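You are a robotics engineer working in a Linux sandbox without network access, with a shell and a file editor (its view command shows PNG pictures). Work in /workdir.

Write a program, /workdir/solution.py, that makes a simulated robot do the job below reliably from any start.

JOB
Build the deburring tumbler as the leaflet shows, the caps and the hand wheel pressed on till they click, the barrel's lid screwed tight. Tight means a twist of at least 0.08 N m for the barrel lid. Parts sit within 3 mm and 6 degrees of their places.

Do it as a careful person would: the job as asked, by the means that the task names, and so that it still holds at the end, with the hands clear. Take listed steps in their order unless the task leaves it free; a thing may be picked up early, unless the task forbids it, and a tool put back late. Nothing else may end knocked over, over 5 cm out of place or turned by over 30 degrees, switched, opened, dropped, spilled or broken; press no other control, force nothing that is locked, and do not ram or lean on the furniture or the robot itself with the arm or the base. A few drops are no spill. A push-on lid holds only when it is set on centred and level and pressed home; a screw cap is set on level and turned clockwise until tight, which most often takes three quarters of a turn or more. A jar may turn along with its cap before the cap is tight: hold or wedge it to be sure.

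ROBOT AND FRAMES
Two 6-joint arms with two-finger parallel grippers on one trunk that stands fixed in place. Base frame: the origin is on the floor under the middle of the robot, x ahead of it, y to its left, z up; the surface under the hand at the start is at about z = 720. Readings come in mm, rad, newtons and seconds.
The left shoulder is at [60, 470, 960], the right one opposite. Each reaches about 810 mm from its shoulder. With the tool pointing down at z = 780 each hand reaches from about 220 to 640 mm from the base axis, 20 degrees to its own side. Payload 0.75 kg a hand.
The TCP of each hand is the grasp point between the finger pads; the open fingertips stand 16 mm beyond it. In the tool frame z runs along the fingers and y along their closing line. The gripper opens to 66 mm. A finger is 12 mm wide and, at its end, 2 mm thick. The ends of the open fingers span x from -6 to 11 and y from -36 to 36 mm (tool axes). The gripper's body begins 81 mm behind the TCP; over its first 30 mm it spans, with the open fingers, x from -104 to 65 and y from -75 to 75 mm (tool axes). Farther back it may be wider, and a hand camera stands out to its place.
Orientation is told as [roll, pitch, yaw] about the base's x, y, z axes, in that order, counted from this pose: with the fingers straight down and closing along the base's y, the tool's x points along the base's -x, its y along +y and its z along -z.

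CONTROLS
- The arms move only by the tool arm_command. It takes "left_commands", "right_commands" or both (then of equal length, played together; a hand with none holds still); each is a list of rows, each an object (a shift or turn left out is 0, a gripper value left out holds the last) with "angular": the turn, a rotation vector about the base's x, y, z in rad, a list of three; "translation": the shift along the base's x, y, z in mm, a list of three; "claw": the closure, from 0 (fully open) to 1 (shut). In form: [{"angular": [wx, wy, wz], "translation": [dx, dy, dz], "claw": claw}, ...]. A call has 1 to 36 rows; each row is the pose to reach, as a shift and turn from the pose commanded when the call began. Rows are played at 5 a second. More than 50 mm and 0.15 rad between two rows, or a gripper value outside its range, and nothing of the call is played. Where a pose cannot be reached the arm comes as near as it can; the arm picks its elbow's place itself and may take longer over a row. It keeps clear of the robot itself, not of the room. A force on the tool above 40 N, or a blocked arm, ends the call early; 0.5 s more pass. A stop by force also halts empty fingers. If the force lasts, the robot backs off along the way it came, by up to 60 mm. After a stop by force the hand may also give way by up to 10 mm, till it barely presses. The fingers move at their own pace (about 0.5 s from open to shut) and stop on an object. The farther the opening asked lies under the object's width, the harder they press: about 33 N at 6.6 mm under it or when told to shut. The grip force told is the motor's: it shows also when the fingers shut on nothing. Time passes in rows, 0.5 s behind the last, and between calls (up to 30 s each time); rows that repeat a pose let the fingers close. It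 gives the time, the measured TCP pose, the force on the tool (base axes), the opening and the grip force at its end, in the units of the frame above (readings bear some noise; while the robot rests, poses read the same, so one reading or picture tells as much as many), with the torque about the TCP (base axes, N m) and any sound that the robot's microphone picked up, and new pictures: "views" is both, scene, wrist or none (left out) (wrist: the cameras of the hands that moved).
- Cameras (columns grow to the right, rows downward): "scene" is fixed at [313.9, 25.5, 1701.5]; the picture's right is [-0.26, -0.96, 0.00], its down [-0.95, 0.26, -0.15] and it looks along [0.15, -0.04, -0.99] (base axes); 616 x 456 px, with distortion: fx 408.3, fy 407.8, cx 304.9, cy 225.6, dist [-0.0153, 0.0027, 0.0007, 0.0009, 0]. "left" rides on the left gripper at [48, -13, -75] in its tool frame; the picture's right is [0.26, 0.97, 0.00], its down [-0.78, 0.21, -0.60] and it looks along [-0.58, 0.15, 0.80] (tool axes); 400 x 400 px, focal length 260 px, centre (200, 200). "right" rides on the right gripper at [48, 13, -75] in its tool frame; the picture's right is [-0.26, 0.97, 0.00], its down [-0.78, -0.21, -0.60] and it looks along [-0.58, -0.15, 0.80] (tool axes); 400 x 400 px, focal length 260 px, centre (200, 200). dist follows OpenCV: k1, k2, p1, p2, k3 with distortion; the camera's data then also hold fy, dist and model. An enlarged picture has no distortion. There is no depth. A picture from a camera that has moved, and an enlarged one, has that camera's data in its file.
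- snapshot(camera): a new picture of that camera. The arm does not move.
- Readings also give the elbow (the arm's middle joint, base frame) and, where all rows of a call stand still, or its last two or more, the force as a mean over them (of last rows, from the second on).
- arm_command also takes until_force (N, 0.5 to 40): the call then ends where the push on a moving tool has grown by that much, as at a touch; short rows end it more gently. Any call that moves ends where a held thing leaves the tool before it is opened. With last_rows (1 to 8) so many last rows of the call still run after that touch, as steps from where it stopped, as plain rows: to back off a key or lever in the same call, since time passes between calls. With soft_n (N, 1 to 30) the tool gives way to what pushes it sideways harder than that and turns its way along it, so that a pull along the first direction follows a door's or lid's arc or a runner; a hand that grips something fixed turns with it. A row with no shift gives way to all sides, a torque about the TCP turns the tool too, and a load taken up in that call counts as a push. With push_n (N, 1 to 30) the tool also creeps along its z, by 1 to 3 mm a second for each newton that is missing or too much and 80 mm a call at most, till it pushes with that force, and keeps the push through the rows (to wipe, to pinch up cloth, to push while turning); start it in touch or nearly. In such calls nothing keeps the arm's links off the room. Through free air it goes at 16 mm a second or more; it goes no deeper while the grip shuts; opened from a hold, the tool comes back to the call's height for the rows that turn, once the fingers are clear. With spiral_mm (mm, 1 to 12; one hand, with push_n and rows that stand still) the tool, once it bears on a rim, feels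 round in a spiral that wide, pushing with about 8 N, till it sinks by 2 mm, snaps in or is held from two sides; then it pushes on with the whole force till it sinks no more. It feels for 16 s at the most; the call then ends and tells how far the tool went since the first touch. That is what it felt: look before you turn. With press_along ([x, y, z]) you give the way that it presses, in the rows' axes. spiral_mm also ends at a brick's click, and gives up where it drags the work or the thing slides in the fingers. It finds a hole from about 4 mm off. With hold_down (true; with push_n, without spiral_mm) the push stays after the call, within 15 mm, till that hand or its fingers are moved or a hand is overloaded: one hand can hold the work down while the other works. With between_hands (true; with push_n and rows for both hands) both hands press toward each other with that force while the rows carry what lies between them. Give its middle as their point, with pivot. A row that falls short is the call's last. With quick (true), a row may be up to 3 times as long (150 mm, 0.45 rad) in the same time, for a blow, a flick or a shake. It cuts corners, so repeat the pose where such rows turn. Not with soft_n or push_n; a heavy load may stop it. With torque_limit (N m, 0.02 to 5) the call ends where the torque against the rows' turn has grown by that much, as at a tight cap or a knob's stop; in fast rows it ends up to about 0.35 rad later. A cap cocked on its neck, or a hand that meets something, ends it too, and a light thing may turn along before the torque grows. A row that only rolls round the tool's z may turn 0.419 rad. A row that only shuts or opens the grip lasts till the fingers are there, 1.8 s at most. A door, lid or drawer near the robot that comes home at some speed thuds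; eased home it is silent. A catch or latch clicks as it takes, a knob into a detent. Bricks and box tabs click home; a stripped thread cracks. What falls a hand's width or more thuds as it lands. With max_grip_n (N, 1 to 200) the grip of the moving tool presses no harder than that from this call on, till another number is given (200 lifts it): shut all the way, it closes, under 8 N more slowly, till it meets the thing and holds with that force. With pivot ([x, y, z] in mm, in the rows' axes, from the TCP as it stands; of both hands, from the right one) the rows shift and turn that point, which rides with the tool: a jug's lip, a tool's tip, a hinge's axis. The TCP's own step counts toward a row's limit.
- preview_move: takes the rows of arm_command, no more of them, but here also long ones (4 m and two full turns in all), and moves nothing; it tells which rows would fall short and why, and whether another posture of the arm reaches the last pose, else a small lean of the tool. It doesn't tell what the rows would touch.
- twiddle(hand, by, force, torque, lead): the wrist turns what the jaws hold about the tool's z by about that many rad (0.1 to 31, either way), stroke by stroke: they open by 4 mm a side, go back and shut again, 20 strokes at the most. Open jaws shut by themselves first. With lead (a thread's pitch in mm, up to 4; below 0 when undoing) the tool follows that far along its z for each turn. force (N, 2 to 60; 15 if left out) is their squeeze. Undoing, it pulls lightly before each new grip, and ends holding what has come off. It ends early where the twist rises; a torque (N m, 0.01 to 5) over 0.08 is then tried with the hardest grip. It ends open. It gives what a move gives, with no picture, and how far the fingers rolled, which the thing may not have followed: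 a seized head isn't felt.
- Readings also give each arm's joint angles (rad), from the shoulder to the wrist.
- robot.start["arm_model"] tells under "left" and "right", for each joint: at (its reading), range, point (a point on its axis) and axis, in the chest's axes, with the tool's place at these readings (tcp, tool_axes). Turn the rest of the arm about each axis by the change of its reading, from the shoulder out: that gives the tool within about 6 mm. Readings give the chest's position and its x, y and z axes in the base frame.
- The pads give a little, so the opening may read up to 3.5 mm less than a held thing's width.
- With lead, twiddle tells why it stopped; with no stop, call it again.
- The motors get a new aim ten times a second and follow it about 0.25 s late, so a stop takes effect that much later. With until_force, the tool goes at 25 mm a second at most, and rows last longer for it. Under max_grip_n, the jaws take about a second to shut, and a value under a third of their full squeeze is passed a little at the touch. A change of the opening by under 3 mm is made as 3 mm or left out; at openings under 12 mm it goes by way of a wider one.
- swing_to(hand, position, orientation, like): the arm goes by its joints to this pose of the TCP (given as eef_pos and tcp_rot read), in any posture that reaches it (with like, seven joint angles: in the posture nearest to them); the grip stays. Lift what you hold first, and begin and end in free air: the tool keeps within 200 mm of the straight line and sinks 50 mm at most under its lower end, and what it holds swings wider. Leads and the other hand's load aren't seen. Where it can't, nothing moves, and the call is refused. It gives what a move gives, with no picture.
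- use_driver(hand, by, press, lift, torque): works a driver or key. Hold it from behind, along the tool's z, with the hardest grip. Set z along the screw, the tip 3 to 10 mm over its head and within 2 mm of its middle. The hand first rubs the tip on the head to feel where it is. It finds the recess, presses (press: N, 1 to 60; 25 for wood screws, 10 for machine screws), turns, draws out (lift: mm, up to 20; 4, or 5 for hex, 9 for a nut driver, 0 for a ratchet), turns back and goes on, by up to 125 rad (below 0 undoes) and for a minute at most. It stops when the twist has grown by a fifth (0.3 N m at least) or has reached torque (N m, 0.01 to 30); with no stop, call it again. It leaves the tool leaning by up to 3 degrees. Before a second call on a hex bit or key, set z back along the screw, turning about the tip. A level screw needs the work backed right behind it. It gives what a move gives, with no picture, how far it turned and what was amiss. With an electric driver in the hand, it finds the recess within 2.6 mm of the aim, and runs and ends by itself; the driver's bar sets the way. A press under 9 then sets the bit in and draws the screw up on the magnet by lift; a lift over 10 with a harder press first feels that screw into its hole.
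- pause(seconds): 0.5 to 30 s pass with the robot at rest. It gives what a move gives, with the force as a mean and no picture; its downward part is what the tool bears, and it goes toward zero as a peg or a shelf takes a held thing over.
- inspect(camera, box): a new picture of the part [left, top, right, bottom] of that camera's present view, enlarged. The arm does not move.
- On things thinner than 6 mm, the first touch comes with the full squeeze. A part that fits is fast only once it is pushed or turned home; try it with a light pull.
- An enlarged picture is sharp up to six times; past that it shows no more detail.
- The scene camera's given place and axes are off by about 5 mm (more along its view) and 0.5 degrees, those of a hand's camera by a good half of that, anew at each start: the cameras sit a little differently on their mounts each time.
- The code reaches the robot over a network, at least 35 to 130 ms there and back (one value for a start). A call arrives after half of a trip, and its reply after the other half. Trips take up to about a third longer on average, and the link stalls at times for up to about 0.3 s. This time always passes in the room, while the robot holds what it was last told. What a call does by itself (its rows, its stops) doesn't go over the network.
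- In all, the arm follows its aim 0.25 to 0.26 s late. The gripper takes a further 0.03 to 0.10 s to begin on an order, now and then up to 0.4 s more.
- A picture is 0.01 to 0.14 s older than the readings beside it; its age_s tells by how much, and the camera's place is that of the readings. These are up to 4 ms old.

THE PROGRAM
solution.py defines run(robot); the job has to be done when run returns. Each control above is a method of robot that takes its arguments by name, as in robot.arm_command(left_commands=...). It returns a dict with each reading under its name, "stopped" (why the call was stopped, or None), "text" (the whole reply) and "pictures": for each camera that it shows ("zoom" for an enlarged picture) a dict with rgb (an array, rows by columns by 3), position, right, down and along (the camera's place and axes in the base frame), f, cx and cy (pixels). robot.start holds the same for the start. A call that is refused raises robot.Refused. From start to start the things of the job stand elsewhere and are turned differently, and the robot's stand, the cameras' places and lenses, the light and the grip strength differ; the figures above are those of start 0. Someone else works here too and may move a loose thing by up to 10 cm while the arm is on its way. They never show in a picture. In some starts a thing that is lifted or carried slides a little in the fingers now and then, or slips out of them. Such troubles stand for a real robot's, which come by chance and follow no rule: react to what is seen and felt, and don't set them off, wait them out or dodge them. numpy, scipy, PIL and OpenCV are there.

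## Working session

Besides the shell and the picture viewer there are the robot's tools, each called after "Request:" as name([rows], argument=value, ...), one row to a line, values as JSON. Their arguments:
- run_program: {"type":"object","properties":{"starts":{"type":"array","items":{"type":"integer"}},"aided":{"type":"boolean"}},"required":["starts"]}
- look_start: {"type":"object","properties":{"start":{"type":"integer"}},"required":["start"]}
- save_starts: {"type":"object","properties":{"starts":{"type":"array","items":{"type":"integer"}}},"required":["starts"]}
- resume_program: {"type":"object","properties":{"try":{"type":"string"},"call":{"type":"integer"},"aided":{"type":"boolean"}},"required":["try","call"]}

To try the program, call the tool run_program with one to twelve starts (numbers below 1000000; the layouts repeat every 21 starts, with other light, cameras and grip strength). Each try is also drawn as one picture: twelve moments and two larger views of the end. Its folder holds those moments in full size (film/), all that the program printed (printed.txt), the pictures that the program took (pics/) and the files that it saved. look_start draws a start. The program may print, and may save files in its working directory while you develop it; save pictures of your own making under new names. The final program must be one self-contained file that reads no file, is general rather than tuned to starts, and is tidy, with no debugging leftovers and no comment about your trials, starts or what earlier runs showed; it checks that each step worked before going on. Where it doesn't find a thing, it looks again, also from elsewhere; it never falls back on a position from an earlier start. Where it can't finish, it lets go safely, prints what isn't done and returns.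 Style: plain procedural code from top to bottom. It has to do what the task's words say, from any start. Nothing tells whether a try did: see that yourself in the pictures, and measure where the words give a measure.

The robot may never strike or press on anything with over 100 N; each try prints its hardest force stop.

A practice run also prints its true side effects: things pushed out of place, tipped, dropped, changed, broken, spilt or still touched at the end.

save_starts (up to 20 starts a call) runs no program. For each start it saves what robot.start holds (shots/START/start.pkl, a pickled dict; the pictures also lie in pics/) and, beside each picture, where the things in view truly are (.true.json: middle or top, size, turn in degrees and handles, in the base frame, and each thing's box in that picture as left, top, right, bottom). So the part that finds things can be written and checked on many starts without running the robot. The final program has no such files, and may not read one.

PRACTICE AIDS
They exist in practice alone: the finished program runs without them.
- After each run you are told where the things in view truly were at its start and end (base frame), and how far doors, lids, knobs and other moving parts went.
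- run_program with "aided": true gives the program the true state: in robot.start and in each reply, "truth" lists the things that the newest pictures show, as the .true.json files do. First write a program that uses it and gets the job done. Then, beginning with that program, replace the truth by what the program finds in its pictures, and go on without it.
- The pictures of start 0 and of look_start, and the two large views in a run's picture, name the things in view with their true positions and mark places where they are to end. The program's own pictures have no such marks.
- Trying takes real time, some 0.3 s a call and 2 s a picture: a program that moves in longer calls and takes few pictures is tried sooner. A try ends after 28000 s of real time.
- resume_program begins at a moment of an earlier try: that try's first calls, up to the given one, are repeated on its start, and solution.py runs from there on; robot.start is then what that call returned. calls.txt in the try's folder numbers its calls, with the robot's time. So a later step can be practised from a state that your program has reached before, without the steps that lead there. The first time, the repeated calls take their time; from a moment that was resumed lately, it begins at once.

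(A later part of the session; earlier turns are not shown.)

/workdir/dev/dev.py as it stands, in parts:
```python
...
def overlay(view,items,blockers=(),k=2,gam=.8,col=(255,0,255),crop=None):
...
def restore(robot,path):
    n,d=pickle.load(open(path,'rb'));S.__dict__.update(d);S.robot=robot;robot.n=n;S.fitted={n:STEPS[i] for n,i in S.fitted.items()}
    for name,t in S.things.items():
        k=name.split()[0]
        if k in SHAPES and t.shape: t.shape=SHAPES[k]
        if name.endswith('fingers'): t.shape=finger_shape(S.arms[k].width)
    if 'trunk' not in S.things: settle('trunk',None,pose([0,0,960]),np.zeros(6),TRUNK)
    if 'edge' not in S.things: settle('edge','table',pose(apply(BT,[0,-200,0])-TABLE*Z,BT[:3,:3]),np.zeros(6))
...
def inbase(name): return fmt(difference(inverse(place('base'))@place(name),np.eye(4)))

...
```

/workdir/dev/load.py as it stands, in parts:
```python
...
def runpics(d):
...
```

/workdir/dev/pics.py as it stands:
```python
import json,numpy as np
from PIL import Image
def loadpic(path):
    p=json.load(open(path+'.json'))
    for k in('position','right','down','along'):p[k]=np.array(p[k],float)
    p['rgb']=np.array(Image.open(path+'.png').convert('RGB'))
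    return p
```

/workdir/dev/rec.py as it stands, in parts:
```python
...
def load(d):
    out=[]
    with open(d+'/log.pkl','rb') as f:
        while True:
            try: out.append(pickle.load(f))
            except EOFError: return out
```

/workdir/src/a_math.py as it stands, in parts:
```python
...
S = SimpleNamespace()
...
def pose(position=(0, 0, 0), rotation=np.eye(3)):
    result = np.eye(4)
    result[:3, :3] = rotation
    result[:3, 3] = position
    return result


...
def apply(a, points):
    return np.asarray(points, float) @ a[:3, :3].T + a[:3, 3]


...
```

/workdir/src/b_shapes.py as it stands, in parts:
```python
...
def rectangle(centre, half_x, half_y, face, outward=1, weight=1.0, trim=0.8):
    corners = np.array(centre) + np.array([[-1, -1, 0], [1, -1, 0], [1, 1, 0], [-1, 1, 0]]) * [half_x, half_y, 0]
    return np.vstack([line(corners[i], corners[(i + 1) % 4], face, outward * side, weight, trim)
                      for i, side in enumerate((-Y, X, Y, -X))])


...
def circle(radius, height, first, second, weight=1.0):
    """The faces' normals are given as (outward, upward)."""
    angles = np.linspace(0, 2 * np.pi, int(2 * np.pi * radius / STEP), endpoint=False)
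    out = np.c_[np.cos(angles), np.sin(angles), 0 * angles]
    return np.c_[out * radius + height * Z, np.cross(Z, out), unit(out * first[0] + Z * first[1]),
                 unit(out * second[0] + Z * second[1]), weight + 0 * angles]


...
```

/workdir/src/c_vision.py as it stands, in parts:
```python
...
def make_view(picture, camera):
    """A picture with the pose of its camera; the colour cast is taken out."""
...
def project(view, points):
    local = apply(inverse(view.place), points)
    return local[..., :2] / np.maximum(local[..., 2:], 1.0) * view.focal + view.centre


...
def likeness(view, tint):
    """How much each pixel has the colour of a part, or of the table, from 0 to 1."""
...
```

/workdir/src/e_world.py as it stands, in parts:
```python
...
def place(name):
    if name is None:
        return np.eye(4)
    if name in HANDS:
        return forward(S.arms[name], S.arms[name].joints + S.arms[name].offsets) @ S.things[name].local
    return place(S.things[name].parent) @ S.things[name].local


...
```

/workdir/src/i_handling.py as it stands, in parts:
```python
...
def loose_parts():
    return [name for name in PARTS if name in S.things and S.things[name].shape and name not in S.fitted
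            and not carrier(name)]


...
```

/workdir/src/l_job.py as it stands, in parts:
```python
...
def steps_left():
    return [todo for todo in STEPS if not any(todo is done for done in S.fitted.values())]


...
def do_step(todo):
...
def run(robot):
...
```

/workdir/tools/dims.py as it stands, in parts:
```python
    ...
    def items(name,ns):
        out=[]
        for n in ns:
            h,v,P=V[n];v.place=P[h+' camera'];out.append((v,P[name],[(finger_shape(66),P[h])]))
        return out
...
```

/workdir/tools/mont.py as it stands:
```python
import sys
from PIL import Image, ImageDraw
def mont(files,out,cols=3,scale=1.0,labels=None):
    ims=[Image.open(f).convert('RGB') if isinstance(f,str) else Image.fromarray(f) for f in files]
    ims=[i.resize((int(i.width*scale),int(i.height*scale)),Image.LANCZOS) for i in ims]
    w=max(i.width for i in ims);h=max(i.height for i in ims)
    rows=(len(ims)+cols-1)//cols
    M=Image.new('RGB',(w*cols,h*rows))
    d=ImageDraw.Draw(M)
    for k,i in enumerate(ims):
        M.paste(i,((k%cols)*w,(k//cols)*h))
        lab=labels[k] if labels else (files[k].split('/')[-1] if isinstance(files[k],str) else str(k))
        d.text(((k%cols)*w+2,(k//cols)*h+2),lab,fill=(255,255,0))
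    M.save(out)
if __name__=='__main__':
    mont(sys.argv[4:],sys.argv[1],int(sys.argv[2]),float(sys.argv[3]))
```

```bash
cd /workdir && ls runs | tail -5 && for d in runs/034*; do echo $d; ls $d | head -80 | tr '\n' ' '; echo; grep -v "fingers" $d/dev.txt | cut -c1-190 | sed -n '40,110p'; done | head -190
```

```text
033_start7
033_start8
033_start9
034_start0
034_start6
runs/034_start0
calls.txt cp_00pan.pkl dev.txt film film.png log.pkl o0008.jpg o0012.jpg o0013.jpg o0015.jpg o0020.jpg o0024.jpg o0027.jpg o0031.jpg o0038.jpg o0040.jpg o0042.jpg o0044.jpg o0048.jpg o0050.jpg o0052.jpg o0054.jpg o0058.jpg o0063.jpg o0066.jpg o0069.jpg o0079.jpg o0083.jpg o0084.jpg o0085.jpg o0086.jpg o0087.jpg o0088.jpg o0089.jpg o0090.jpg o0091.jpg o0092.jpg o0093.jpg o0094.jpg o0095.jpg o0096.jpg o0097.jpg o0100.jpg o0103.jpg o0106.jpg o0109.jpg o0113.jpg o0114.jpg o0115.jpg o0116.jpg o0117.jpg o0118.jpg o0119.jpg o0120.jpg o0121.jpg o0122.jpg o0123.jpg o0124.jpg o0125.jpg o0126.jpg o0129.jpg o0132.jpg o0135.jpg o0138.jpg o0142.jpg o0143.jpg o0144.jpg o0145.jpg o0146.jpg o0147.jpg o0148.jpg o0149.jpg o0150.jpg o0151.jpg o0152.jpg o0153.jpg o0154.jpg o0155.jpg o0158.jpg o0161.jpg 
[38]   obs scene 2433 block 2 0.9 [ 0.05  0.01 -0.13 -0.02 -0.    0.37] sd [4.35 4.27 1.07 0.12 0.13 4.01]
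[38]   obs scene 2431 block 3 0.9 [ 0.12  0.04 -0.1  -0.02 -0.    0.1 ] sd [4.3  4.31 1.11 0.11 0.12 4.01]
[38]   obs scene 2440 block 4 0.78 [-0.12  0.08 -0.11 -0.02 -0.01  1.42] sd [4.28 4.15 1.03 0.11 0.12 4.01]
[40]   obs left 259 base 0.87 [ 8.66 -0.81  0.54  0.62 -1.67  0.06] sd [20.58 21.21 24.1   3.33  3.02  3.11]
[42]   obs left 259 base 0.89 [ 0.29 -0.29 -0.83  0.05  0.09 -0.2 ] sd [1.37 1.61 1.38 0.38 0.4  0.4 ]
[44]   obs left 259 base 0.87 [ 0.92 -0.11  0.86  0.    0.05  0.18] sd [1.34 1.17 1.34 0.36 0.35 0.36]
[48]   obs right 259 base 0.88 [ 3.57 -7.42 -4.32 -1.55  1.19 -0.45] sd [20.82 21.06 18.5   3.06  3.1   3.3 ]
[50]   obs right 259 base 0.84 [ 2.21  0.86  1.55  0.2   0.17 -0.13] sd [1.16 1.18 1.21 0.38 0.41 0.32]
[52]   obs right 259 base 0.85 [ 0.64 -0.17 -0.17  0.13 -0.01 -0.03] sd [1.15 1.19 1.03 0.35 0.37 0.31]
[54]   obs right 259 base 0.82 [ 0.17 -0.04  0.17  0.1   0.03  0.1 ] sd [0.67 0.69 0.64 0.23 0.24 0.21]
[56] survey [] [('barrel', '[-192.27   40.55   -0.01    0.03   -0.    -59.73]'), ('pan', '[  47.44 -111.76   -0.01    0.      0.   -171.12]'), ('drive', '[ -52.29  114.93   19.61 -124.53   -
[56] checkpoint 00pan
[56] ==== take pan right 0 57 2.7 [  47.44 -111.76   -0.01    0.      0.   -171.12]
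[58]   obs right 259 pan 0.98 [ 1.88 -0.34 -1.41 -0.05  0.05  0.03] sd [2.23 2.22 0.89 0.31 0.31 3.02]
[58]   obs right 259 block 2 0.79 [ 1.67 -1.08  2.13  0.19 -0.35 -0.21] sd [1.23 1.56 1.47 0.29 0.3  0.76]
[58]   obs right 259 block 3 0.84 [-0.02  0.03 -0.02  0.01  0.01 -0.1 ] sd [0.72 0.55 0.54 0.24 0.19 0.7 ]
[58]   obs right 259 block 4 0.79 [-0.03  0.16  0.12  0.05  0.03 -0.34] sd [0.68 0.55 0.54 0.24 0.17 0.8 ]
[63]   obs right 259 pan 0.9 [ 0.57  0.56 -0.    0.03 -0.02 -0.02] sd [0.46 0.46 0.53 0.2  0.19 0.24]
[66]   obs right 259 pan 0.87 [ 0.11  0.02 -0.2   0.18 -0.17 -0.15] sd [0.51 0.65 1.62 1.37 1.05 0.48]
[66] hold pan [-1.41 -0.07  0.01  0.03 -0.34  0.14]
[69]   obs right 259 base 0.89 [ 1.08  2.39  1.69  0.18 -0.01  0.31] sd [0.82 0.93 0.76 0.28 0.27 0.27]
[69]   obs right 259 pan 0.85 [0.19 0.42 0.26 0.09 0.   0.03] sd [0.48 0.48 1.57 1.15 1.17 0.27]
[69] hold pan [-1.85  0.07 -0.26 -0.04 -0.42  0.09]
[70] hover [ 3.    2.59 14.12]
[71] guide [2.5, 2.5, 9] (0, 0, 0) -> [3.9  1.95 7.88] [11.17 -0.97  4.6 ]
[72] guide [2.5, 2.5, 8] [0, 0, -3] -> [3.02 2.06 7.2 ] [ 6.72 -1.33  8.9 ]
[73] guide [-2, -1.5, 7] [-1, -2.5, -3.5] -> [-0.64 -1.15  4.07] [16.97  2.15  5.8 ]
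[74] guide [-1, -1, 3] [0, -1, -3.5] -> [-0.8  -1.43  3.82] [-18.39   2.37  -0.3 ]
[75] guide [0, 0, -1] [0, 0, -5] -> [-0.91 -1.03  1.8 ] [-15.13   1.25   4.1 ]
[79]   obs right 259 base 0.92 [-0.14  0.93  0.5   0.19  0.03  0.1 ] sd [0.65 0.66 0.59 0.24 0.23 0.22]
[79]   obs right 259 pan 0.94 [-0.79  0.04  0.27 -3.08  2.82 -0.07] sd [1.11 1.11 1.09 1.57 1.57 1.51]
[79] in place pan 0.9402789671432409 1.08 [-1.12 -0.71 12.59  0.72 -3.86 -0.27]
[79] TROUBLE the pan is not seen at its place
[83]   obs scene 1874 base 0.83 [-0.06  0.03  0.38  0.01 -0.   -0.04] sd [0.73 0.72 0.9  0.11 0.11 0.41]
[83]   obs scene 1874 pan 0.89 [-2.81 -2.94 -0.33 -0.39  1.35  0.59] sd [1.12 1.12 1.33 1.9  1.91 1.54]
[83] in place pan 0.8928079206992805 1.05 [ 2.92 -0.63 12.37  0.06 -5.09  0.34]
[84]   obs scene 2435 barrel 0.89 [-0.02  0.02 -0.    0.01  0.01 -0.  ] sd [1.53 1.51 0.81 0.1  0.11 2.01]
[85]   obs scene 2440 pan 0.93 [-0.19 -0.19  0.01  1.06  1.13 -0.28] sd [1.57 1.55 1.25 1.72 1.42 2.03]
[86]   obs scene 2437 drive 0.68 [ 0.26 -0.11 -1.04  0.   -0.   -0.01] sd [1.85 1.61 3.13 0.09 0.1  2.01]
[87]   obs scene 2435 idle 0.71 [-0.38  0.37  1.4  -0.   -0.   -0.04] sd [1.76 1.68 2.91 0.09 0.1  2.01]
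[88]   obs scene 2436 wheel 0.9 [ 0.05  0.08  0.02 -0.    0.   -0.  ] sd [1.53 1.55 0.76 0.09 0.1  2.01]
[89]   obs scene 2435 lid 0.93 [ 0.    0.03 -0.04  0.    0.    0.  ] sd [1.51 1.52 0.73 0.09 0.1  2.01]
[90]   obs scene 2440 cap 1 0.95 [ 0.04 -0.09 -0.02  0.   -0.   -0.14] sd [1.51 1.52 0.76 0.09 0.09 2.09]
[91]   obs scene 2438 cap 2 0.97 [ 0.01 -0.01  0.01 -0.    0.    0.02] sd [1.51 1.51 0.71 0.09 0.09 2.1 ]
[92]   obs scene 2440 cap 3 0.84 [-0.11  0.09  0.03 -0.    0.    0.29] sd [1.51 1.51 0.74 0.09 0.09 2.1 ]
[93]   obs scene 2435 cap 4 0.82 [-0.03  0.05 -0.02 -0.   -0.   -0.01] sd [1.51 1.52 0.79 0.09 0.09 2.1 ]
[94]   obs scene 2438 block 1 0.98 [ 0.01 -0.   -0.03 -0.   -0.    0.02] sd [1.51 1.51 0.69 0.09 0.09 2.13]
[95]   obs scene 2433 block 2 0.89 [ 0.02  0.05 -0.06 -0.01 -0.   -0.08] sd [1.52 1.51 0.75 0.09 0.09 2.1 ]
[96]   obs scene 2431 block 3 0.89 [ 0.03  0.01 -0.05 -0.01 -0.    0.08] sd [1.53 1.51 0.79 0.08 0.09 2.1 ]
[97]   obs scene 2440 block 4 0.81 [ 0.06 -0.03 -0.06 -0.01 -0.01  0.1 ] sd [1.52 1.51 0.74 0.08 0.09 2.12]
[103] pan [-310.68  207.64   20.  ] 5483 0.45561951576330484
[106] pan [-334.16  610.74   20.04] 3075 0.054852716953842695
[110] survey ['pan'] [('barrel', '[-192.28   40.62   -0.01    0.03   -0.    -59.89]'), ('drive', '[ -52.35  115.13   18.75 -124.55   -5.77 -124.56]'), ('idle', '[-58.92 163.65  21.61   4.24 
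[110] checkpoint 00pan
[110] TROUBLE no pan is to be seen
[113]   obs scene 1874 base 0.79 [-0.01  0.03  0.18  0.01  0.   -0.  ] sd [0.72 0.71 0.66 0.08 0.09 0.41]
[114]   obs scene 2435 barrel 0.88 [-0.01  0.01  0.    0.01  0.01 -0.  ] sd [1.52 1.51 0.65 0.07 0.08 2.84]
[115]   obs scene 2437 drive 0.66 [-0.6  -1.04 -0.55  0.   -0.   -0.01] sd [1.79 1.58 2.78 0.07 0.08 2.  ]
[116]   obs scene 2435 idle 0.71 [-0.19  0.15  0.6  -0.   -0.   -0.01] sd [1.65 1.59 2.12 0.07 0.08 2.01]
[117]   obs scene 2436 wheel 0.9 [ 0.02  0.03  0.01 -0.    0.   -0.  ] sd [1.53 1.54 0.62 0.07 0.08 2.84]
[118]   obs scene 2435 lid 0.93 [ 0.01 -0.01 -0.03  0.    0.    0.  ] sd [1.51 1.52 0.61 0.07 0.08 2.84]
[119]   obs scene 2440 cap 1 0.95 [ 0.01 -0.   -0.01  0.   -0.   -0.02] sd [1.51 1.51 0.62 0.07 0.08 2.09]
[120]   obs scene 2438 cap 2 0.97 [-0.   -0.    0.01 -0.    0.    0.01] sd [1.51 1.51 0.59 0.07 0.08 2.09]
[121]   obs scene 2440 cap 3 0.83 [-0.01 -0.    0.02 -0.    0.    0.07] sd [1.51 1.51 0.61 0.07 0.08 2.1 ]
[122]   obs scene 2435 cap 4 0.82 [ 0.   -0.   -0.01 -0.   -0.   -0.  ] sd [1.51 1.52 0.65 0.07 0.08 2.09]
[123]   obs scene 2438 block 1 0.98 [ 0.   -0.   -0.02 -0.   -0.    0.02] sd [1.51 1.51 0.57 0.07 0.08 2.13]
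[124]   obs scene 2437 block 2 0.92 [ 0.04  0.08 -0.04 -0.01 -0.   -0.05] sd [1.52 1.51 0.63 0.07 0.08 2.11]
[125]   obs scene 2431 block 3 0.9 [ 0.01  0.   -0.03 -0.01 -0.    0.02] sd [1.53 1.51 0.66 0.07 0.08 2.11]
[126]   obs scene 2440 block 4 0.81 [ 0.    0.   -0.04 -0.01 -0.    0.04] sd [1.51 1.51 0.61 0.07 0.08 2.14]
[132] pan [-318.53  207.14   20.  ] 6392 0.5263948035053062
[135] pan [-349.32  603.96   20.05] 3022 0.07307007515930658
runs/034_start6
calls.txt cp_00pan.pkl cp_01block.pkl dev.txt film film.png log.pkl o0008.jpg o0012.jpg o0013.jpg o0015.jpg o0019.jpg o0022.jpg o0025.jpg o0029.jpg o0035.jpg o0037.jpg o0039.jpg o0041.jpg o0043.jpg o0047.jpg o0049.jpg o0051.jpg o0053.jpg o0057.jpg o0061.jpg o0062.jpg o0063.jpg o0064.jpg o0065.jpg o0066.jpg o0067.jpg o0068.jpg o0069.jpg o0070.jpg o0071.jpg o0072.jpg o0073.jpg o0074.jpg o0075.jpg o0077.jpg o0079.jpg o0085.jpg o0088.jpg o0090.jpg o0097.jpg o0099.jpg o0105.jpg o0108.jpg o0111.jpg o0125.jpg o0127.jpg o0132.jpg o0135.jpg o0137.jpg o0142.jpg o0149.jpg o0152.jpg o0153.jpg o0154.jpg o0155.jpg o0156.jpg o0157.jpg o0158.jpg o0159.jpg o0160.jpg o0161.jpg o0162.jpg o0163.jpg o0164.jpg o0165.jpg o0167.jpg o0171.jpg o0172.jpg o0173.jpg o0174.jpg o0175.jpg o0176.jpg o0177.jpg o0178.jpg 
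[37]   obs left 259 base 0.78 [ 6.79 -2.34  6.72  0.38 -3.36  0.56] sd [20.77 21.2  24.21  3.33  3.04  3.09]
[39]   obs left 259 base 0.88 [-2.81 -2.22  0.45 -0.59 -0.17 -0.27] sd [1.77 1.86 1.47 0.41 0.4  0.46]
[41]   obs left 259 base 0.92 [ 0.68  1.43  0.57 -0.04 -0.58  0.13] sd [1.44 1.3  1.39 0.36 0.36 0.38]
[43]   obs left 259 base 0.86 [-0.12  0.57 -0.52  0.11 -0.13  0.09] sd [0.88 0.86 0.86 0.27 0.26 0.28]
[47]   obs right 259 base 0.91 [-0.29 12.55  2.75  2.11 -0.2  -0.42] sd [20.93 21.05 18.62  3.05  3.12  3.29]
[49]   obs right 259 base 0.87 [ 0.21 -1.16 -0.85  0.02 -0.18 -0.07] sd [1.16 1.19 1.16 0.38 0.41 0.31]
[51]   obs right 259 base 0.85 [-0.    0.61  0.25  0.18 -0.08  0.03] sd [1.17 1.22 1.05 0.36 0.37 0.32]
[53]   obs right 259 base 0.86 [-0.24 -0.43 -0.36  0.06  0.02  0.01] sd [0.69 0.71 0.66 0.23 0.24 0.22]
[55] survey [] [('barrel', '[-156.98   65.2     0.      0.07   -0.01  -80.52]'), ('pan', '[ -10.9  -115.98   -0.01   -0.      0.   -168.16]'), ('drive', '[  -1.02  114.66   17.84 -124.99   -
[55] checkpoint 00pan
[55] ==== take pan right 0 57 3.2 [ -10.9  -115.98   -0.01   -0.      0.   -168.16]
[57]   obs right 259 pan 0.14 [ 0.  0. -0.  0.  0.  0.] sd [2.29 2.23 0.97 0.31 0.32 3.02]
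[57]   obs right 259 pan 0.22 [ 0.  0. -0.  0.  0.  0.] sd [7.36 7.35 0.97 0.31 0.32 8.55]
[57] TROUBLE the pan is not where it was
[61]   obs scene 1721 base 0.88 [-0.08 -0.11  0.11  0.    0.04 -0.01] sd [0.71 0.75 0.96 0.11 0.11 0.41]
[62]   obs scene 2580 barrel 0.89 [ 0.1   0.    0.   -0.01 -0.01  0.01] sd [1.52 1.52 0.85 0.1  0.1  2.01]
[63]   obs scene 2585 pan 0.12 [-0.  0. -0. -0. -0.  0.] sd [7.43 7.44 0.74 0.09 0.09 8.78]
[64]   obs scene 2577 drive 0.71 [ 0.3  -0.46 -1.57  0.    0.    0.05] sd [1.65 1.82 3.04 0.09 0.09 2.  ]
[65]   obs scene 2574 idle 0.74 [ 1.3   1.49 -0.24  0.   -0.    0.02] sd [1.63 1.79 2.65 0.09 0.09 2.01]
[66]   obs scene 2580 wheel 0.88 [-0.03  0.04  0.01 -0.    0.   -0.  ] sd [1.53 1.56 0.74 0.09 0.09 2.01]
[67]   obs scene 2577 lid 0.95 [ 0.03 -0.03 -0.03  0.   -0.    0.  ] sd [1.51 1.54 0.77 0.09 0.09 2.01]
[68]   obs scene 2581 cap 1 0.86 [ 0.18  0.01 -0.01  0.   -0.    0.17] sd [1.51 1.52 0.74 0.09 0.09 2.09]
[69]   obs scene 2577 cap 2 0.94 [ 0.08 -0.06  0.01  0.   -0.   -0.03] sd [1.51 1.54 0.79 0.09 0.09 2.1 ]
[70]   obs scene 2585 cap 3 0.89 [-0.09 -0.08 -0.04  0.   -0.    0.09] sd [1.51 1.52 0.73 0.09 0.09 2.1 ]
[71]   obs scene 2580 cap 4 0.89 [-0.   -0.06 -0.02 -0.   -0.   -0.01] sd [1.51 1.53 0.74 0.09 0.09 2.09]
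[72]   obs scene 2585 block 1 0.99 [ 0.01 -0.08 -0.05 -0.01 -0.01 -0.06] sd [1.51 1.51 0.75 0.09 0.09 2.09]
[73]   obs scene 2579 block 2 0.98 [-0.01  0.04 -0.08 -0.01 -0.   -0.01] sd [1.51 1.51 0.8  0.09 0.09 2.15]
[74]   obs scene 2581 block 3 0.91 [ 0.06  0.05 -0.04 -0.01 -0.01 -0.13] sd [1.51 1.51 0.74 0.09 0.09 2.12]
[75]   obs scene 2573 block 4 0.98 [ 0.03  0.01 -0.08 -0.01 -0.    0.02] sd [1.52 1.51 0.8  0.08 0.08 2.14]
[77] pan [ -77.53 -145.71   19.99] 6127 1.5349841698875981
[77]   obs scene 2485 pan 0.89 [ 0.22  0.06 -0.42 -0.01  0.   -0.  ] sd [4.14 4.11 0.73 0.08 0.08 4.01]
[77] survey [] [('barrel', '[-157.29   65.25    0.01    0.07   -0.01  -80.51]'), ('pan', '[ -76.8  -145.9    -0.01   -0.01    0.   -168.52]'), ('drive', '[  -1.12  115.08   16.6  -124.96   -
[77] checkpoint 00pan
[77] ==== take pan right 30 57 5.1 [ -76.8  -145.9    -0.01   -0.01    0.   -168.52]
[79]   obs right 259 pan 0.75 [ 2.26  1.88 -2.1  -0.07  0.07  0.05] sd [2.43 2.26 1.01 0.3  0.32 3.02]
[79]   obs right 259 pan 0.76 [ 0.1   0.1  -0.17 -0.01  0.   -0.05] sd [0.27 0.3  0.34 0.29 0.3  0.28]
[79]   obs right 259 block 2 0.67 [ 0.69 -0.19  0.02 -0.   -0.02 -0.01] sd [1.28 1.09 0.64 0.28 0.3  0.79]
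[85]   obs right 259 pan 0.71 [ 0.08  0.35  0.23 -0.05  0.04 -0.09] sd [0.63 0.63 0.61 0.27 0.29 0.28]
[88]   obs right 259 pan 0.86 [ 0.07  0.13  1.47 -0.36  0.26  0.14] sd [0.55 0.77 1.69 1.42 1.   0.48]
[88] hold pan [ 0.02  0.02 -1.26 -0.07  0.69 -0.1 ]
[90]   obs right 259 pan 0.42 [ 0. -0.  0. -0.  0.  0.] sd [0.68 0.72 1.69 1.28 1.3  0.39]
[90]   obs right 259 pan 0.76 [-0.19 -0.28 -3.63 -2.68  2.65  0.16] sd [1.8  1.81 4.46 5.11 5.13 0.44]
[90] hold pan [ 2.16 -0.04  1.69 -0.13  4.47 -0.25]
[97]   obs right 259 pan 0.95 [ 1.33  0.22 -1.23 -0.07  0.01 -0.12] sd [2.75 2.42 0.83 0.32 0.31 3.02]
[97] ==== take pan right 10 57 2.3 [ -32.3  -138.28    0.5     0.     -0.      0.11]
[99]   obs right 259 pan 0.87 [ 0.75 -0.55 -1.62  0.03  0.01 -0.03] sd [2.41 2.26 0.81 0.29 0.3  3.03]
[99]   obs right 259 block 2 0.65 [ 0.05  0.2   0.07  0.01 -0.02  0.05] sd [1.12 1.06 0.85 0.28 0.28 0.78]
[99]   obs right 259 block 4 0.57 [ 0.05  0.06 -0.    0.02  0.01  0.06] sd [0.73 0.71 0.96 0.24 0.26 0.76]
[105]   obs right 259 pan 0.82 [-0.12  0.09  0.12  0.02 -0.03 -0.08] sd [0.66 0.66 0.53 0.25 0.22 0.25]
[108]   obs right 259 pan 0.82 [ 0.26  0.26 -0.49  0.68 -0.68 -0.08] sd [0.73 0.72 1.62 1.22 1.23 0.47]
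[108] hold pan [-0.54  0.    0.66  0.01 -0.98  0.07]
[111]   obs right 259 base 0.88 [-0.11 -0.23  0.97 -0.11 -0.07 -0.07] sd [0.82 0.87 0.69 0.28 0.27 0.29]
[111]   obs right 259 pan 0.95 [ 0.02  0.15  0.23  0.32 -0.25  0.14] sd [0.59 0.58 1.57 1.15 1.15 0.28]
[111] hold pan [-0.69  0.08  0.44 -0.06 -1.39 -0.04]
[116] hover [ 3.95  2.75 14.49]
[117] guide [2.5, 2.5, 9] (0, 0, 0) -> [2.48 2.34 9.46] [ 9.76 -0.68  4.1 ]
[118] guide [2.5, 2.5, 8] [0, 0, -3] -> [0.59 2.83 7.82] [11.74 -0.68  7.3 ]
[119] guide [-2, -1.5, 7] [-1, -2.5, -3.5] -> [-0.22 -1.17  1.8 ] [13.22  2.23  3.3 ]
[120] guide [-1, -1, 3] [0, -1, -3.5] -> [-0.08 -1.18 -0.71] [-17.05   2.57  -5.1 ]
[121] guide [0, 0, -1] [0, 0, -5] -> [-0.16 -1.38 -1.73] [-16.69   0.95  -0.3 ]
[125]   obs right 259 base 0.95 [-0.11  0.02  0.66 -0.07 -0.08  0.04] sd [0.7  0.71 0.61 0.25 0.25 0.25]
[125]   obs right 259 pan 0.99 [ 0.27  0.37 -0.03 -0.24  0.24  0.21] sd [1.18 1.18 1.09 1.56 1.56 1.51]
[125] in place pan 0.9855384855063182 0.65 [-1.15 -0.51  8.58  0.21 -0.49  0.41]
[125] done pan TRUE chip pan [ 0.7 -0.7 20. ] yaw -135.0 tilt 0 base [491.0, -110.0, 730.0] -135.0
[125] checkpoint 01block
[125] ==== take block 1 right 40 24 4.9 [-135.31   -6.44   -0.01    0.01   -0.      6.01]
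[127]   obs right 259 block 1 0.83 [ 1.24  0.07  0.2  -0.04 -0.12  1.54] sd [2.21 2.25 0.77 0.27 0.28 3.07]
[127]   obs right 259 block 2 0.98 [-0.07  0.03  0.01  0.    0.    0.1 ] sd [1.13 0.9  0.74 0.24 0.25 0.75]
[127]   obs right 259 block 3 0.89 [ 0.09  0.14 -0.04 -0.   -0.07  0.27] sd [0.41 0.89 0.51 0.24 0.24 0.73]
[127]   obs right 259 block 4 0.85 [ 0.15 -0.44  0.34  0.06 -0.06  0.1 ] sd [0.31 0.66 0.56 0.22 0.2  0.68]
[132]   obs right 259 block 1 0.88 [-0.01 -0.02  0.52 -0.04 -0.09 -0.26] sd [0.72 0.73 0.63 0.24 0.24 1.19]
```

```bash
cd /workdir && python3 -c "
from PIL import Image
a=[Image.open(p) for p in ('runs/034_start0/o0079.jpg','runs/034_start6/o0125.jpg')]
im=Image.new('RGB',(1600,800));im.paste(a[0],(0,0));im.paste(a[1],(800,0));im.save('v/t.png')"; cat dev/rec.py dev/fake.py dev/load.py; ls runs/034_start0/pics | head
```

```text
"""development only: records every call and reply"""
import pickle,time,numpy as np
class Rec:
    def __init__(s,robot):
        s._r=robot; s.start=robot.start; s.Refused=robot.Refused; s.n=0; s.f=open('log.pkl','wb'); s._log('start',{},robot.start)
    def _log(s,name,kw,r):
        q={k:v for k,v in r.items() if k!='pictures'}
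        q['pictures']={c:{k:v for k,v in p.items() if k!='rgb'} for c,p in r.get('pictures',{}).items()}
        pickle.dump((s.n,name,kw,q),s.f); s.f.flush()
    def __getattr__(s,name):
        fn=getattr(s._r,name)
        def call(**kw):
            s.n+=1
            r=fn(**kw); s._log(name,kw,r); return r
        return call
def load(d):
    out=[]
    with open(d+'/log.pkl','rb') as f:
        while True:
            try: out.append(pickle.load(f))
            except EOFError: return out
"""offline robot whose scene camera is a stored mosaic"""
exec(open('/workdir/dev/load.py').read())
class Fake:
        d=pickle.load(open(path,'rb'));s.d=d;s.start=d['start'];s.n=0;s.pics=0
        f=d['full'];s.k=k=5;H,W=f['rgb'].shape[:2];s.F=f['f']*k;s.C=(np.array([f['cx'],f['cy']])+.5)*k-.5
        K=np.array([[f['f'],0,f['cx']],[0,f.get('fy',f['f']),f['cy']],[0,0,1]]);s.K=np.array([[s.F,0,s.C[0]],[0,s.F,s.C[1]],[0,0,1]])
        m=cv2.initUndistortRectifyMap(K,np.array(f['dist'] if f.get('dist') is not None else [0]*5,float),None,s.K,(W*k,H*k),cv2.CV_32FC1)
        s.M=cv2.remap(f['rgb'],*m,cv2.INTER_LINEAR);s.A=np.c_[f['right'],f['down'],f['along']]
        for t in d['tiles']:
            Kt=np.array([[t['f'],0,t['cx']],[0,t['f'],t['cy']],[0,0,1]]);At=np.c_[t['right'],t['down'],t['along']]
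            Hm=s.K@s.A.T@At@np.linalg.inv(Kt)
            w=cv2.warpPerspective(t['rgb'],Hm,(W*k,H*k),flags=cv2.INTER_CUBIC);mk=cv2.warpPerspective(np.full(t['rgb'].shape[:2],255,np.uint8),Hm,(W*k,H*k))
            mk=cv2.erode(mk,np.ones((7,7)))==255;s.M[mk]=w[mk]
    def snapshot(s,camera): s.pics+=1;return dict(s.d['reply'],pictures={'scene':s.d['full']})
    def inspect(s,camera,box):
        s.pics+=1;f=s.d['full'];H,W=f['rgb'].shape[:2];z=min(W/(box[2]-box[0]),H/(box[3]-box[1]))
        F=f['f']*z;c=(np.array([f['cx'],f['cy']])-box[:2]+.5)*z-.5;K=np.array([[F,0,c[0]],[0,F,c[1]],[0,0,1]])
        M=cv2.GaussianBlur(s.M,(0,0),.4*s.k/z) if z<4 else s.M
        return dict(pictures={'zoom':dict(rgb=cv2.warpPerspective(M,K@np.linalg.inv(s.K),(W,H)),f=F,cx=c[0],cy=c[1],position=f['position'],right=f['right'],down=f['down'],along=f['along'])})
def fake(i,run='033'):
    f=glob.glob(f'/workdir/runs/*_start{i}/data.pkl')[-1];r=Fake(f);set_up(r)
    for n,name,kw,q in rec.load(f[:-9]): take_readings(q)
    return r
cv2.setNumThreads(1)
import glob
for _f in sorted(glob.glob('/workdir/src/*.py'))+['/workdir/dev/dev.py']: exec(compile(open(_f).read(),_f,'exec'))
from pics import loadpic
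from mont import mont
S.balance={k:np.ones(3,np.float32) for k in('left','right','scene')}
S.robot=None
def runpics(d):
    L=rec.load(d);fs=sorted(glob.glob(d+'/pics/*.png'));groups={}
    for f in fs: groups.setdefault(f.split('/')[-1].split('_')[0],[]).append(f[:-4])
    groups=[groups[k] for k in sorted(groups,key=int)]
    i=0;state={}
    for n,name,kw,r in L:
        state=dict(state,**{k:v for k,v in r.items() if k!='pictures'})
        if r['pictures']:
            for c in r['pictures']:
                f=[f for f in groups[i] if f.endswith(c)][0]
                yield n,(kw['camera'] if c=='zoom' else c),c=='zoom',f,state
            i+=1
000_left.json
000_left.png
000_right.json
000_right.png
000_scene.json
000_scene.png
008_scene.json
008_scene.png
009_zoom.json
009_zoom.png
```

View /workdir/v/t.png

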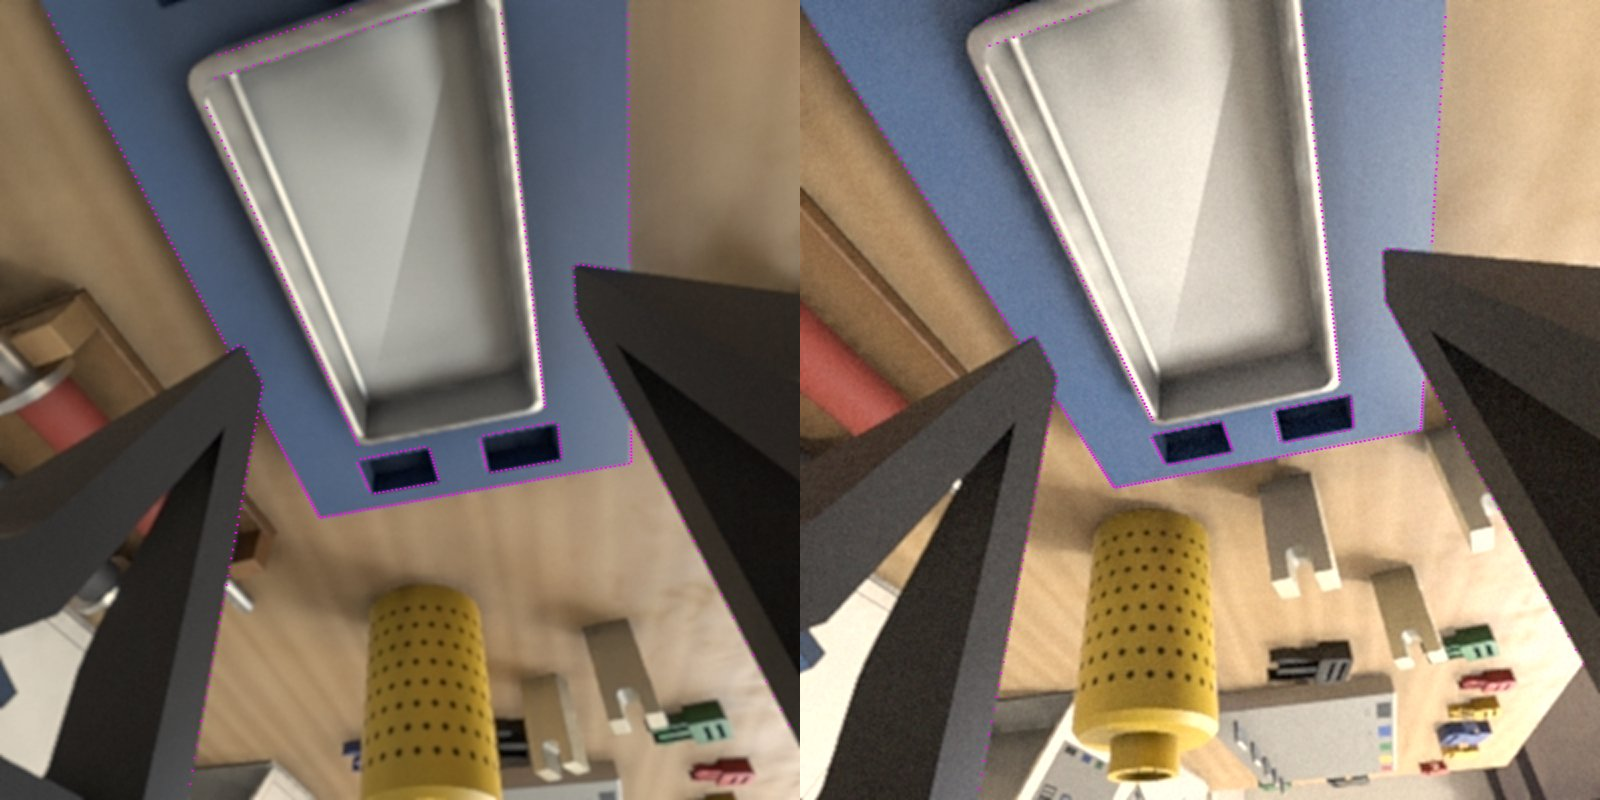

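```bash
cd /workdir && cat > dev/replay.py <<'EOF'
"""replays a recorded run with its own replies"""
exec(open('/workdir/dev/load.py').read())
class Stop(Exception): pass
class Replay:
    class Refused(Exception): pass
    def __init__(s,d,upto=10**9,hook=None):
        s.L=rec.load(d);s.upto=upto;s.n=0;s.P={}
        for n,c,z,f,st in runpics(d): s.P.setdefault(n,{})['zoom' if z else c]=f
        s.byn={n:(name,kw,q) for n,name,kw,q in s.L};s.start=s.reply(0)
    def reply(s,n): return dict(s.byn[n][2],pictures={c:loadpic(f) for c,f in s.P.get(n,{}).items()})
    def __getattr__(s,name):
        def call(**kw):
            if s.n>=s.upto or s.n+1 not in s.byn: raise Stop()
            s.n+=1
            assert s.byn[s.n][0]==name,(s.n,name,s.byn[s.n][0])
            return s.reply(s.n)
        return call
def replay(d,upto,cp=None):
    import io;global LOG
    r=Replay(d,upto);old=LOG;LOG=io.StringIO()
    try:
        if cp:
            restore(r,f'{d}/{cp}')
            for todo in steps_left(): do_step(todo)
        else: run(r)
    except Stop: pass
    LOG=old;return r
def truth_of(r,n,what):
    return [t for t in r.byn[n][2].get('truth') or [] if t['name']==what]
EOF
cat tools/pics.py 2>/dev/null || cat dev/pics.py; export OMP_NUM_THREADS=1 OPENBLAS_NUM_THREADS=1; cat > /tmp/t.py <<'EOF'
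exec(open('/workdir/dev/replay.py').read())
r=replay('/workdir/runs/034_start6',125)
v=make_view(r.reply(125)['pictures']['right'],'right');v.place=place('right camera')
print(truth_of(r,125,'chip pan'),inbase('pan'))
T=place('base')@pose([.7,-.7,10])
im=cv2.resize(np.clip(v.image,0,255).astype(np.uint8),None,fx=6,fy=6,interpolation=cv2.INTER_CUBIC)
for (hx,hy,z),col in (((51.5,28.5,20),(255,0,255)),((49.5,26.5,20),(0,255,0)),((51.5,28.5,10),(255,255,0))):
    P=apply(T,rectangle([0,0,z],hx,hy,Z)[:,:3])
    for u in project(v,P): cv2.circle(im,tuple(np.round(((u+.5)*6-.5)*16).astype(int)),20,col,-1,cv2.LINE_AA,4)
Image.fromarray(im[:1400,400:1800]).save('/workdir/v/t.png')
EOF
time python3 /tmp/t.py
```

```text
import json,numpy as np
from PIL import Image
def loadpic(path):
    p=json.load(open(path+'.json'))
    for k in('position','right','down','along'):p[k]=np.array(p[k],float)
    p['rgb']=np.array(Image.open(path+'.png').convert('RGB'))
    return p
Trouble: the pan is not where it was
[{'name': 'chip pan', 'centre': [490.0, -110.0, 740.0], 'size': [103.0, 57.0, 20.0], 'yaw': -135.0, 'tilt': 0, 'foot_top_z': [730.0, 750.0]}] [ 0.  0. 10.  0.  0.  0.]
real	0m16.666s
user	0m16.460s
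sys	0m0.289s
```

View /workdir/v/t.png

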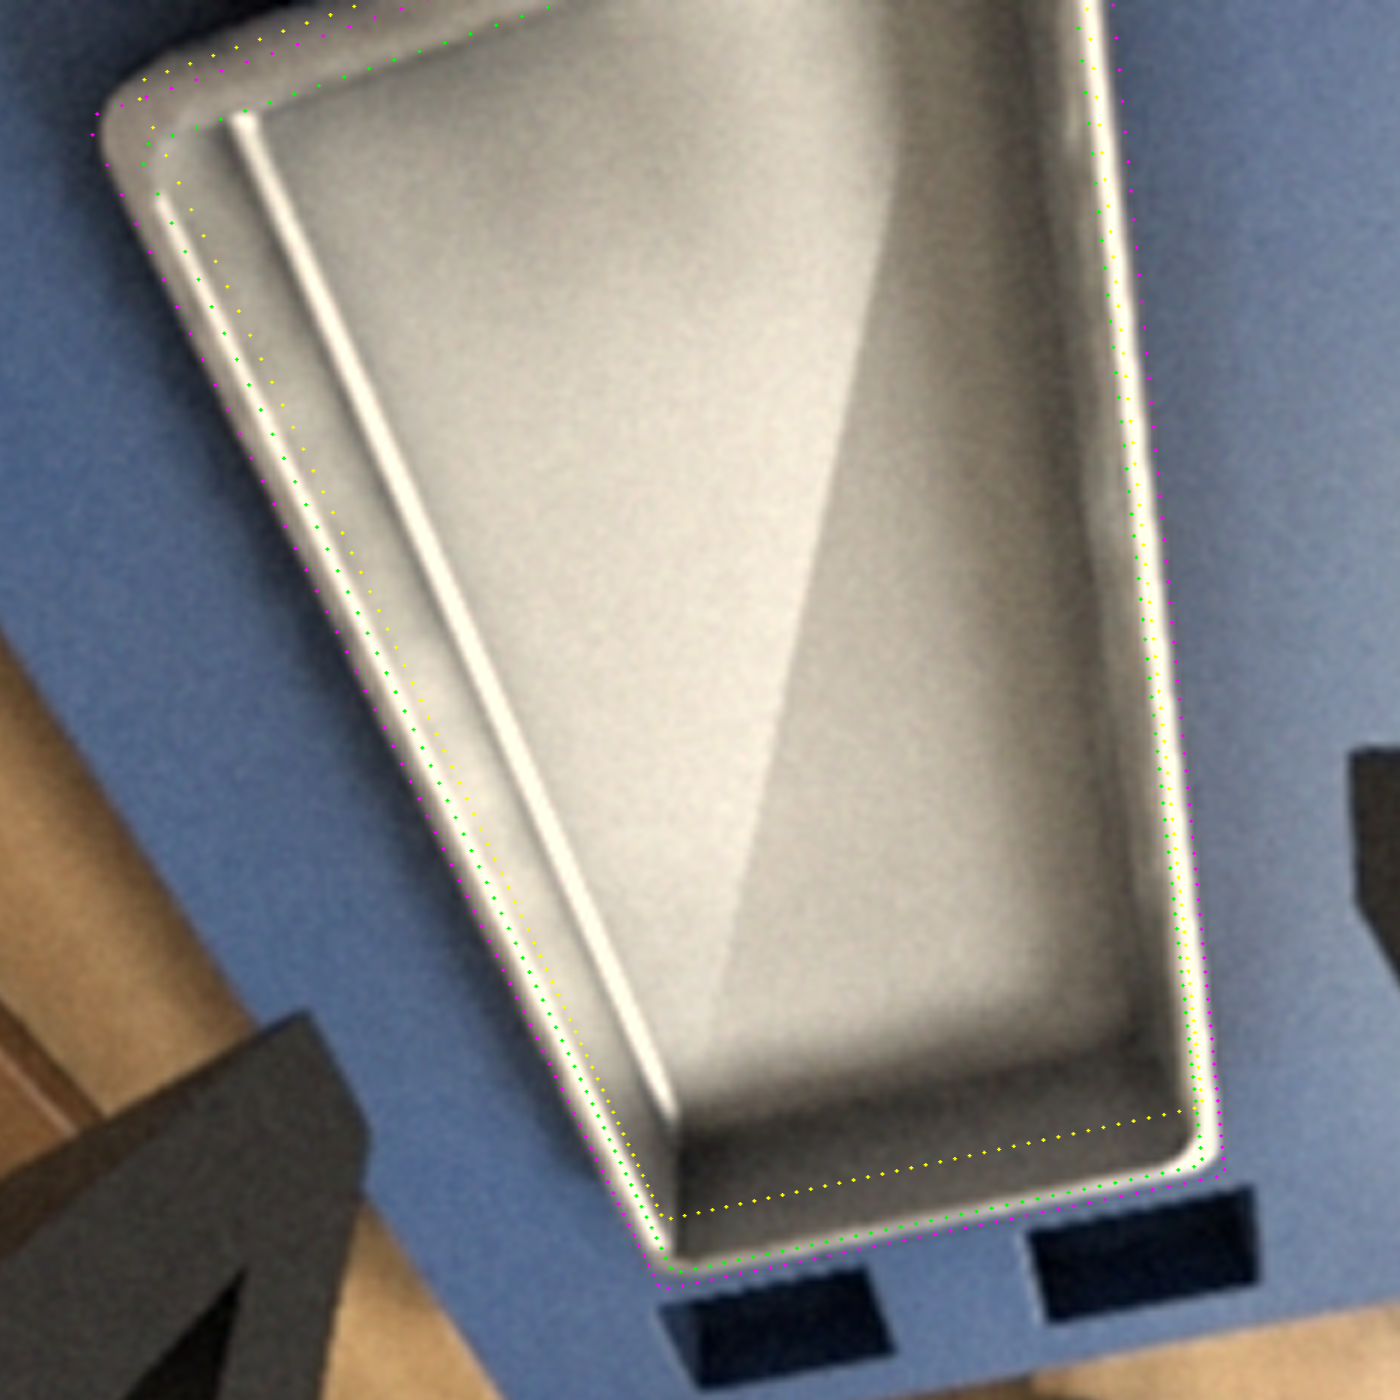

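```bash
cd /workdir && export OMP_NUM_THREADS=1 OPENBLAS_NUM_THREADS=1; grep -n -B3 "TROUBLE" runs/034_start6/dev.txt | cut -c1-170 | sed -n 1,32p; cat > /tmp/t.py <<'EOF'
exec(open('/workdir/dev/replay.py').read())
ims=[]
_ct=check_table
def check_table(view):
    try: _ct(view)
    except Trouble as t:
        names=[n for n in ['base']+loose_parts()]
        ims.append(cv2.resize(overlay(view,names,k=2),(800,800) if view.camera!='scene' else (1081,800)));print(S.robot.n,view.camera,t)
        w=likeness(view,'wood');ims.append(cv2.resize(np.dstack([w*255]*3).astype(np.uint8),ims[-1].shape[1::-1]))
        raise
r=replay('/workdir/runs/034_start6',185)
Image.fromarray(np.vstack([np.pad(np.hstack(ims[i:i+2]),((0,0),(0,2162-2*ims[i].shape[1]),(0,0))) for i in range(0,min(4,len(ims)),2)])).resize((1600,1184)).save('/workdir/v/t.png')
EOF
time python3 /tmp/t.py
```

```text
50-[55] ==== take pan right 0 57 3.2 [ -10.9  -115.98   -0.01   -0.      0.   -168.16]
51-[57]   obs right 259 pan 0.14 [ 0.  0. -0.  0.  0.  0.] sd [2.29 2.23 0.97 0.31 0.32 3.02]
52-[57]   obs right 259 pan 0.22 [ 0.  0. -0.  0.  0.  0.] sd [7.36 7.35 0.97 0.31 0.32 8.55]
53:[57] TROUBLE the pan is not where it was
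--
113-[137]   obs right 259 block 1 0.93 [ 0.25  0.01 -2.49  0.04 -0.2   0.1 ] sd [1.04 0.41 1.57 0.64 1.59 0.46]
114-[137] hold block 1 [ 0.16 -0.17  1.63  0.01 -0.21 -0.13]
115-[137]   obs right 259 barrel None [ 0. -0.  0. -0. -0. -0.] sd [1.38 1.8  1.93 0.29 0.34 2.03]
116:[137] TROUBLE the barrel is no longer where it was
--
140-[165] ==== take block 1 right 40 24 5.2 [-137.45   -5.65   -0.14    0.02    0.      7.17]
141-[167]   obs right 259 block 1 0.83 [ 1.26  0.72  0.21 -0.02 -0.09  1.12] sd [2.18 2.2  0.78 0.27 0.28 3.07]
142-[167]   obs right 259 block 2 None [-0.  0.  0. -0. -0.  0.] sd [1.08 0.85 0.75 0.25 0.25 0.77]
143:[167] TROUBLE the block 2 is no longer where it was
--
162-[184] ==== take block 1 right 40 24 5.2 [-137.44   -5.64   -0.13    0.03    0.01    7.18]
163-[186]   obs right 259 block 1 0.86 [ 1.81  0.77  0.56 -0.   -0.12  0.87] sd [2.18 2.2  0.77 0.27 0.28 3.07]
164-[186]   obs right 259 block 2 None [-0.  0.  0.  0. -0.  0.] sd [1.08 0.84 0.75 0.25 0.25 0.77]
165:[186] TROUBLE the block 2 is no longer where it was
--
184-[203] ==== take block 1 right 40 24 5.2 [-137.42   -5.63   -0.13    0.03    0.01    7.16]
185-[205]   obs right 259 block 1 0.8 [ 0.65  0.11 -0.05 -0.04 -0.06  1.22] sd [2.18 2.19 0.77 0.27 0.28 3.07]
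186-[205]   obs right 259 block 2 None [-0.  0.  0. -0.  0. -0.] sd [1.07 0.83 0.74 0.25 0.25 0.77]
187:[205] TROUBLE the block 2 is no longer where it was
--
206-[222] ==== take block 1 right 40 24 5.2 [-137.41   -5.62   -0.12    0.03    0.01    7.2 ]
207-[224]   obs right 259 block 1 0.85 [ 0.49  0.64  0.19 -0.03 -0.07  1.04] sd [2.18 2.19 0.76 0.27 0.27 3.07]
208-[224]   obs right 259 block 2 None [-0.  0.  0. -0.  0. -0.] sd [1.07 0.83 0.74 0.24 0.25 0.78]
209:[224] TROUBLE the block 2 is no longer where it was
--
228-[241] ==== take block 1 right 40 24 5.2 [-137.4    -5.63   -0.12    0.04    0.02    7.16]
229-[243]   obs right 259 block 1 0.82 [ 0.62  0.21  0.08 -0.01 -0.05  1.18] sd [2.18 2.19 0.76 0.27 0.27 3.07]
Trouble: the pan is not where it was
137 right the barrel is no longer where it was
Trouble: the barrel is no longer where it was
167 right the block 2 is no longer where it was
Trouble: the block 2 is no longer where it was
real	0m21.540s
user	0m21.496s
sys	0m0.206s
```

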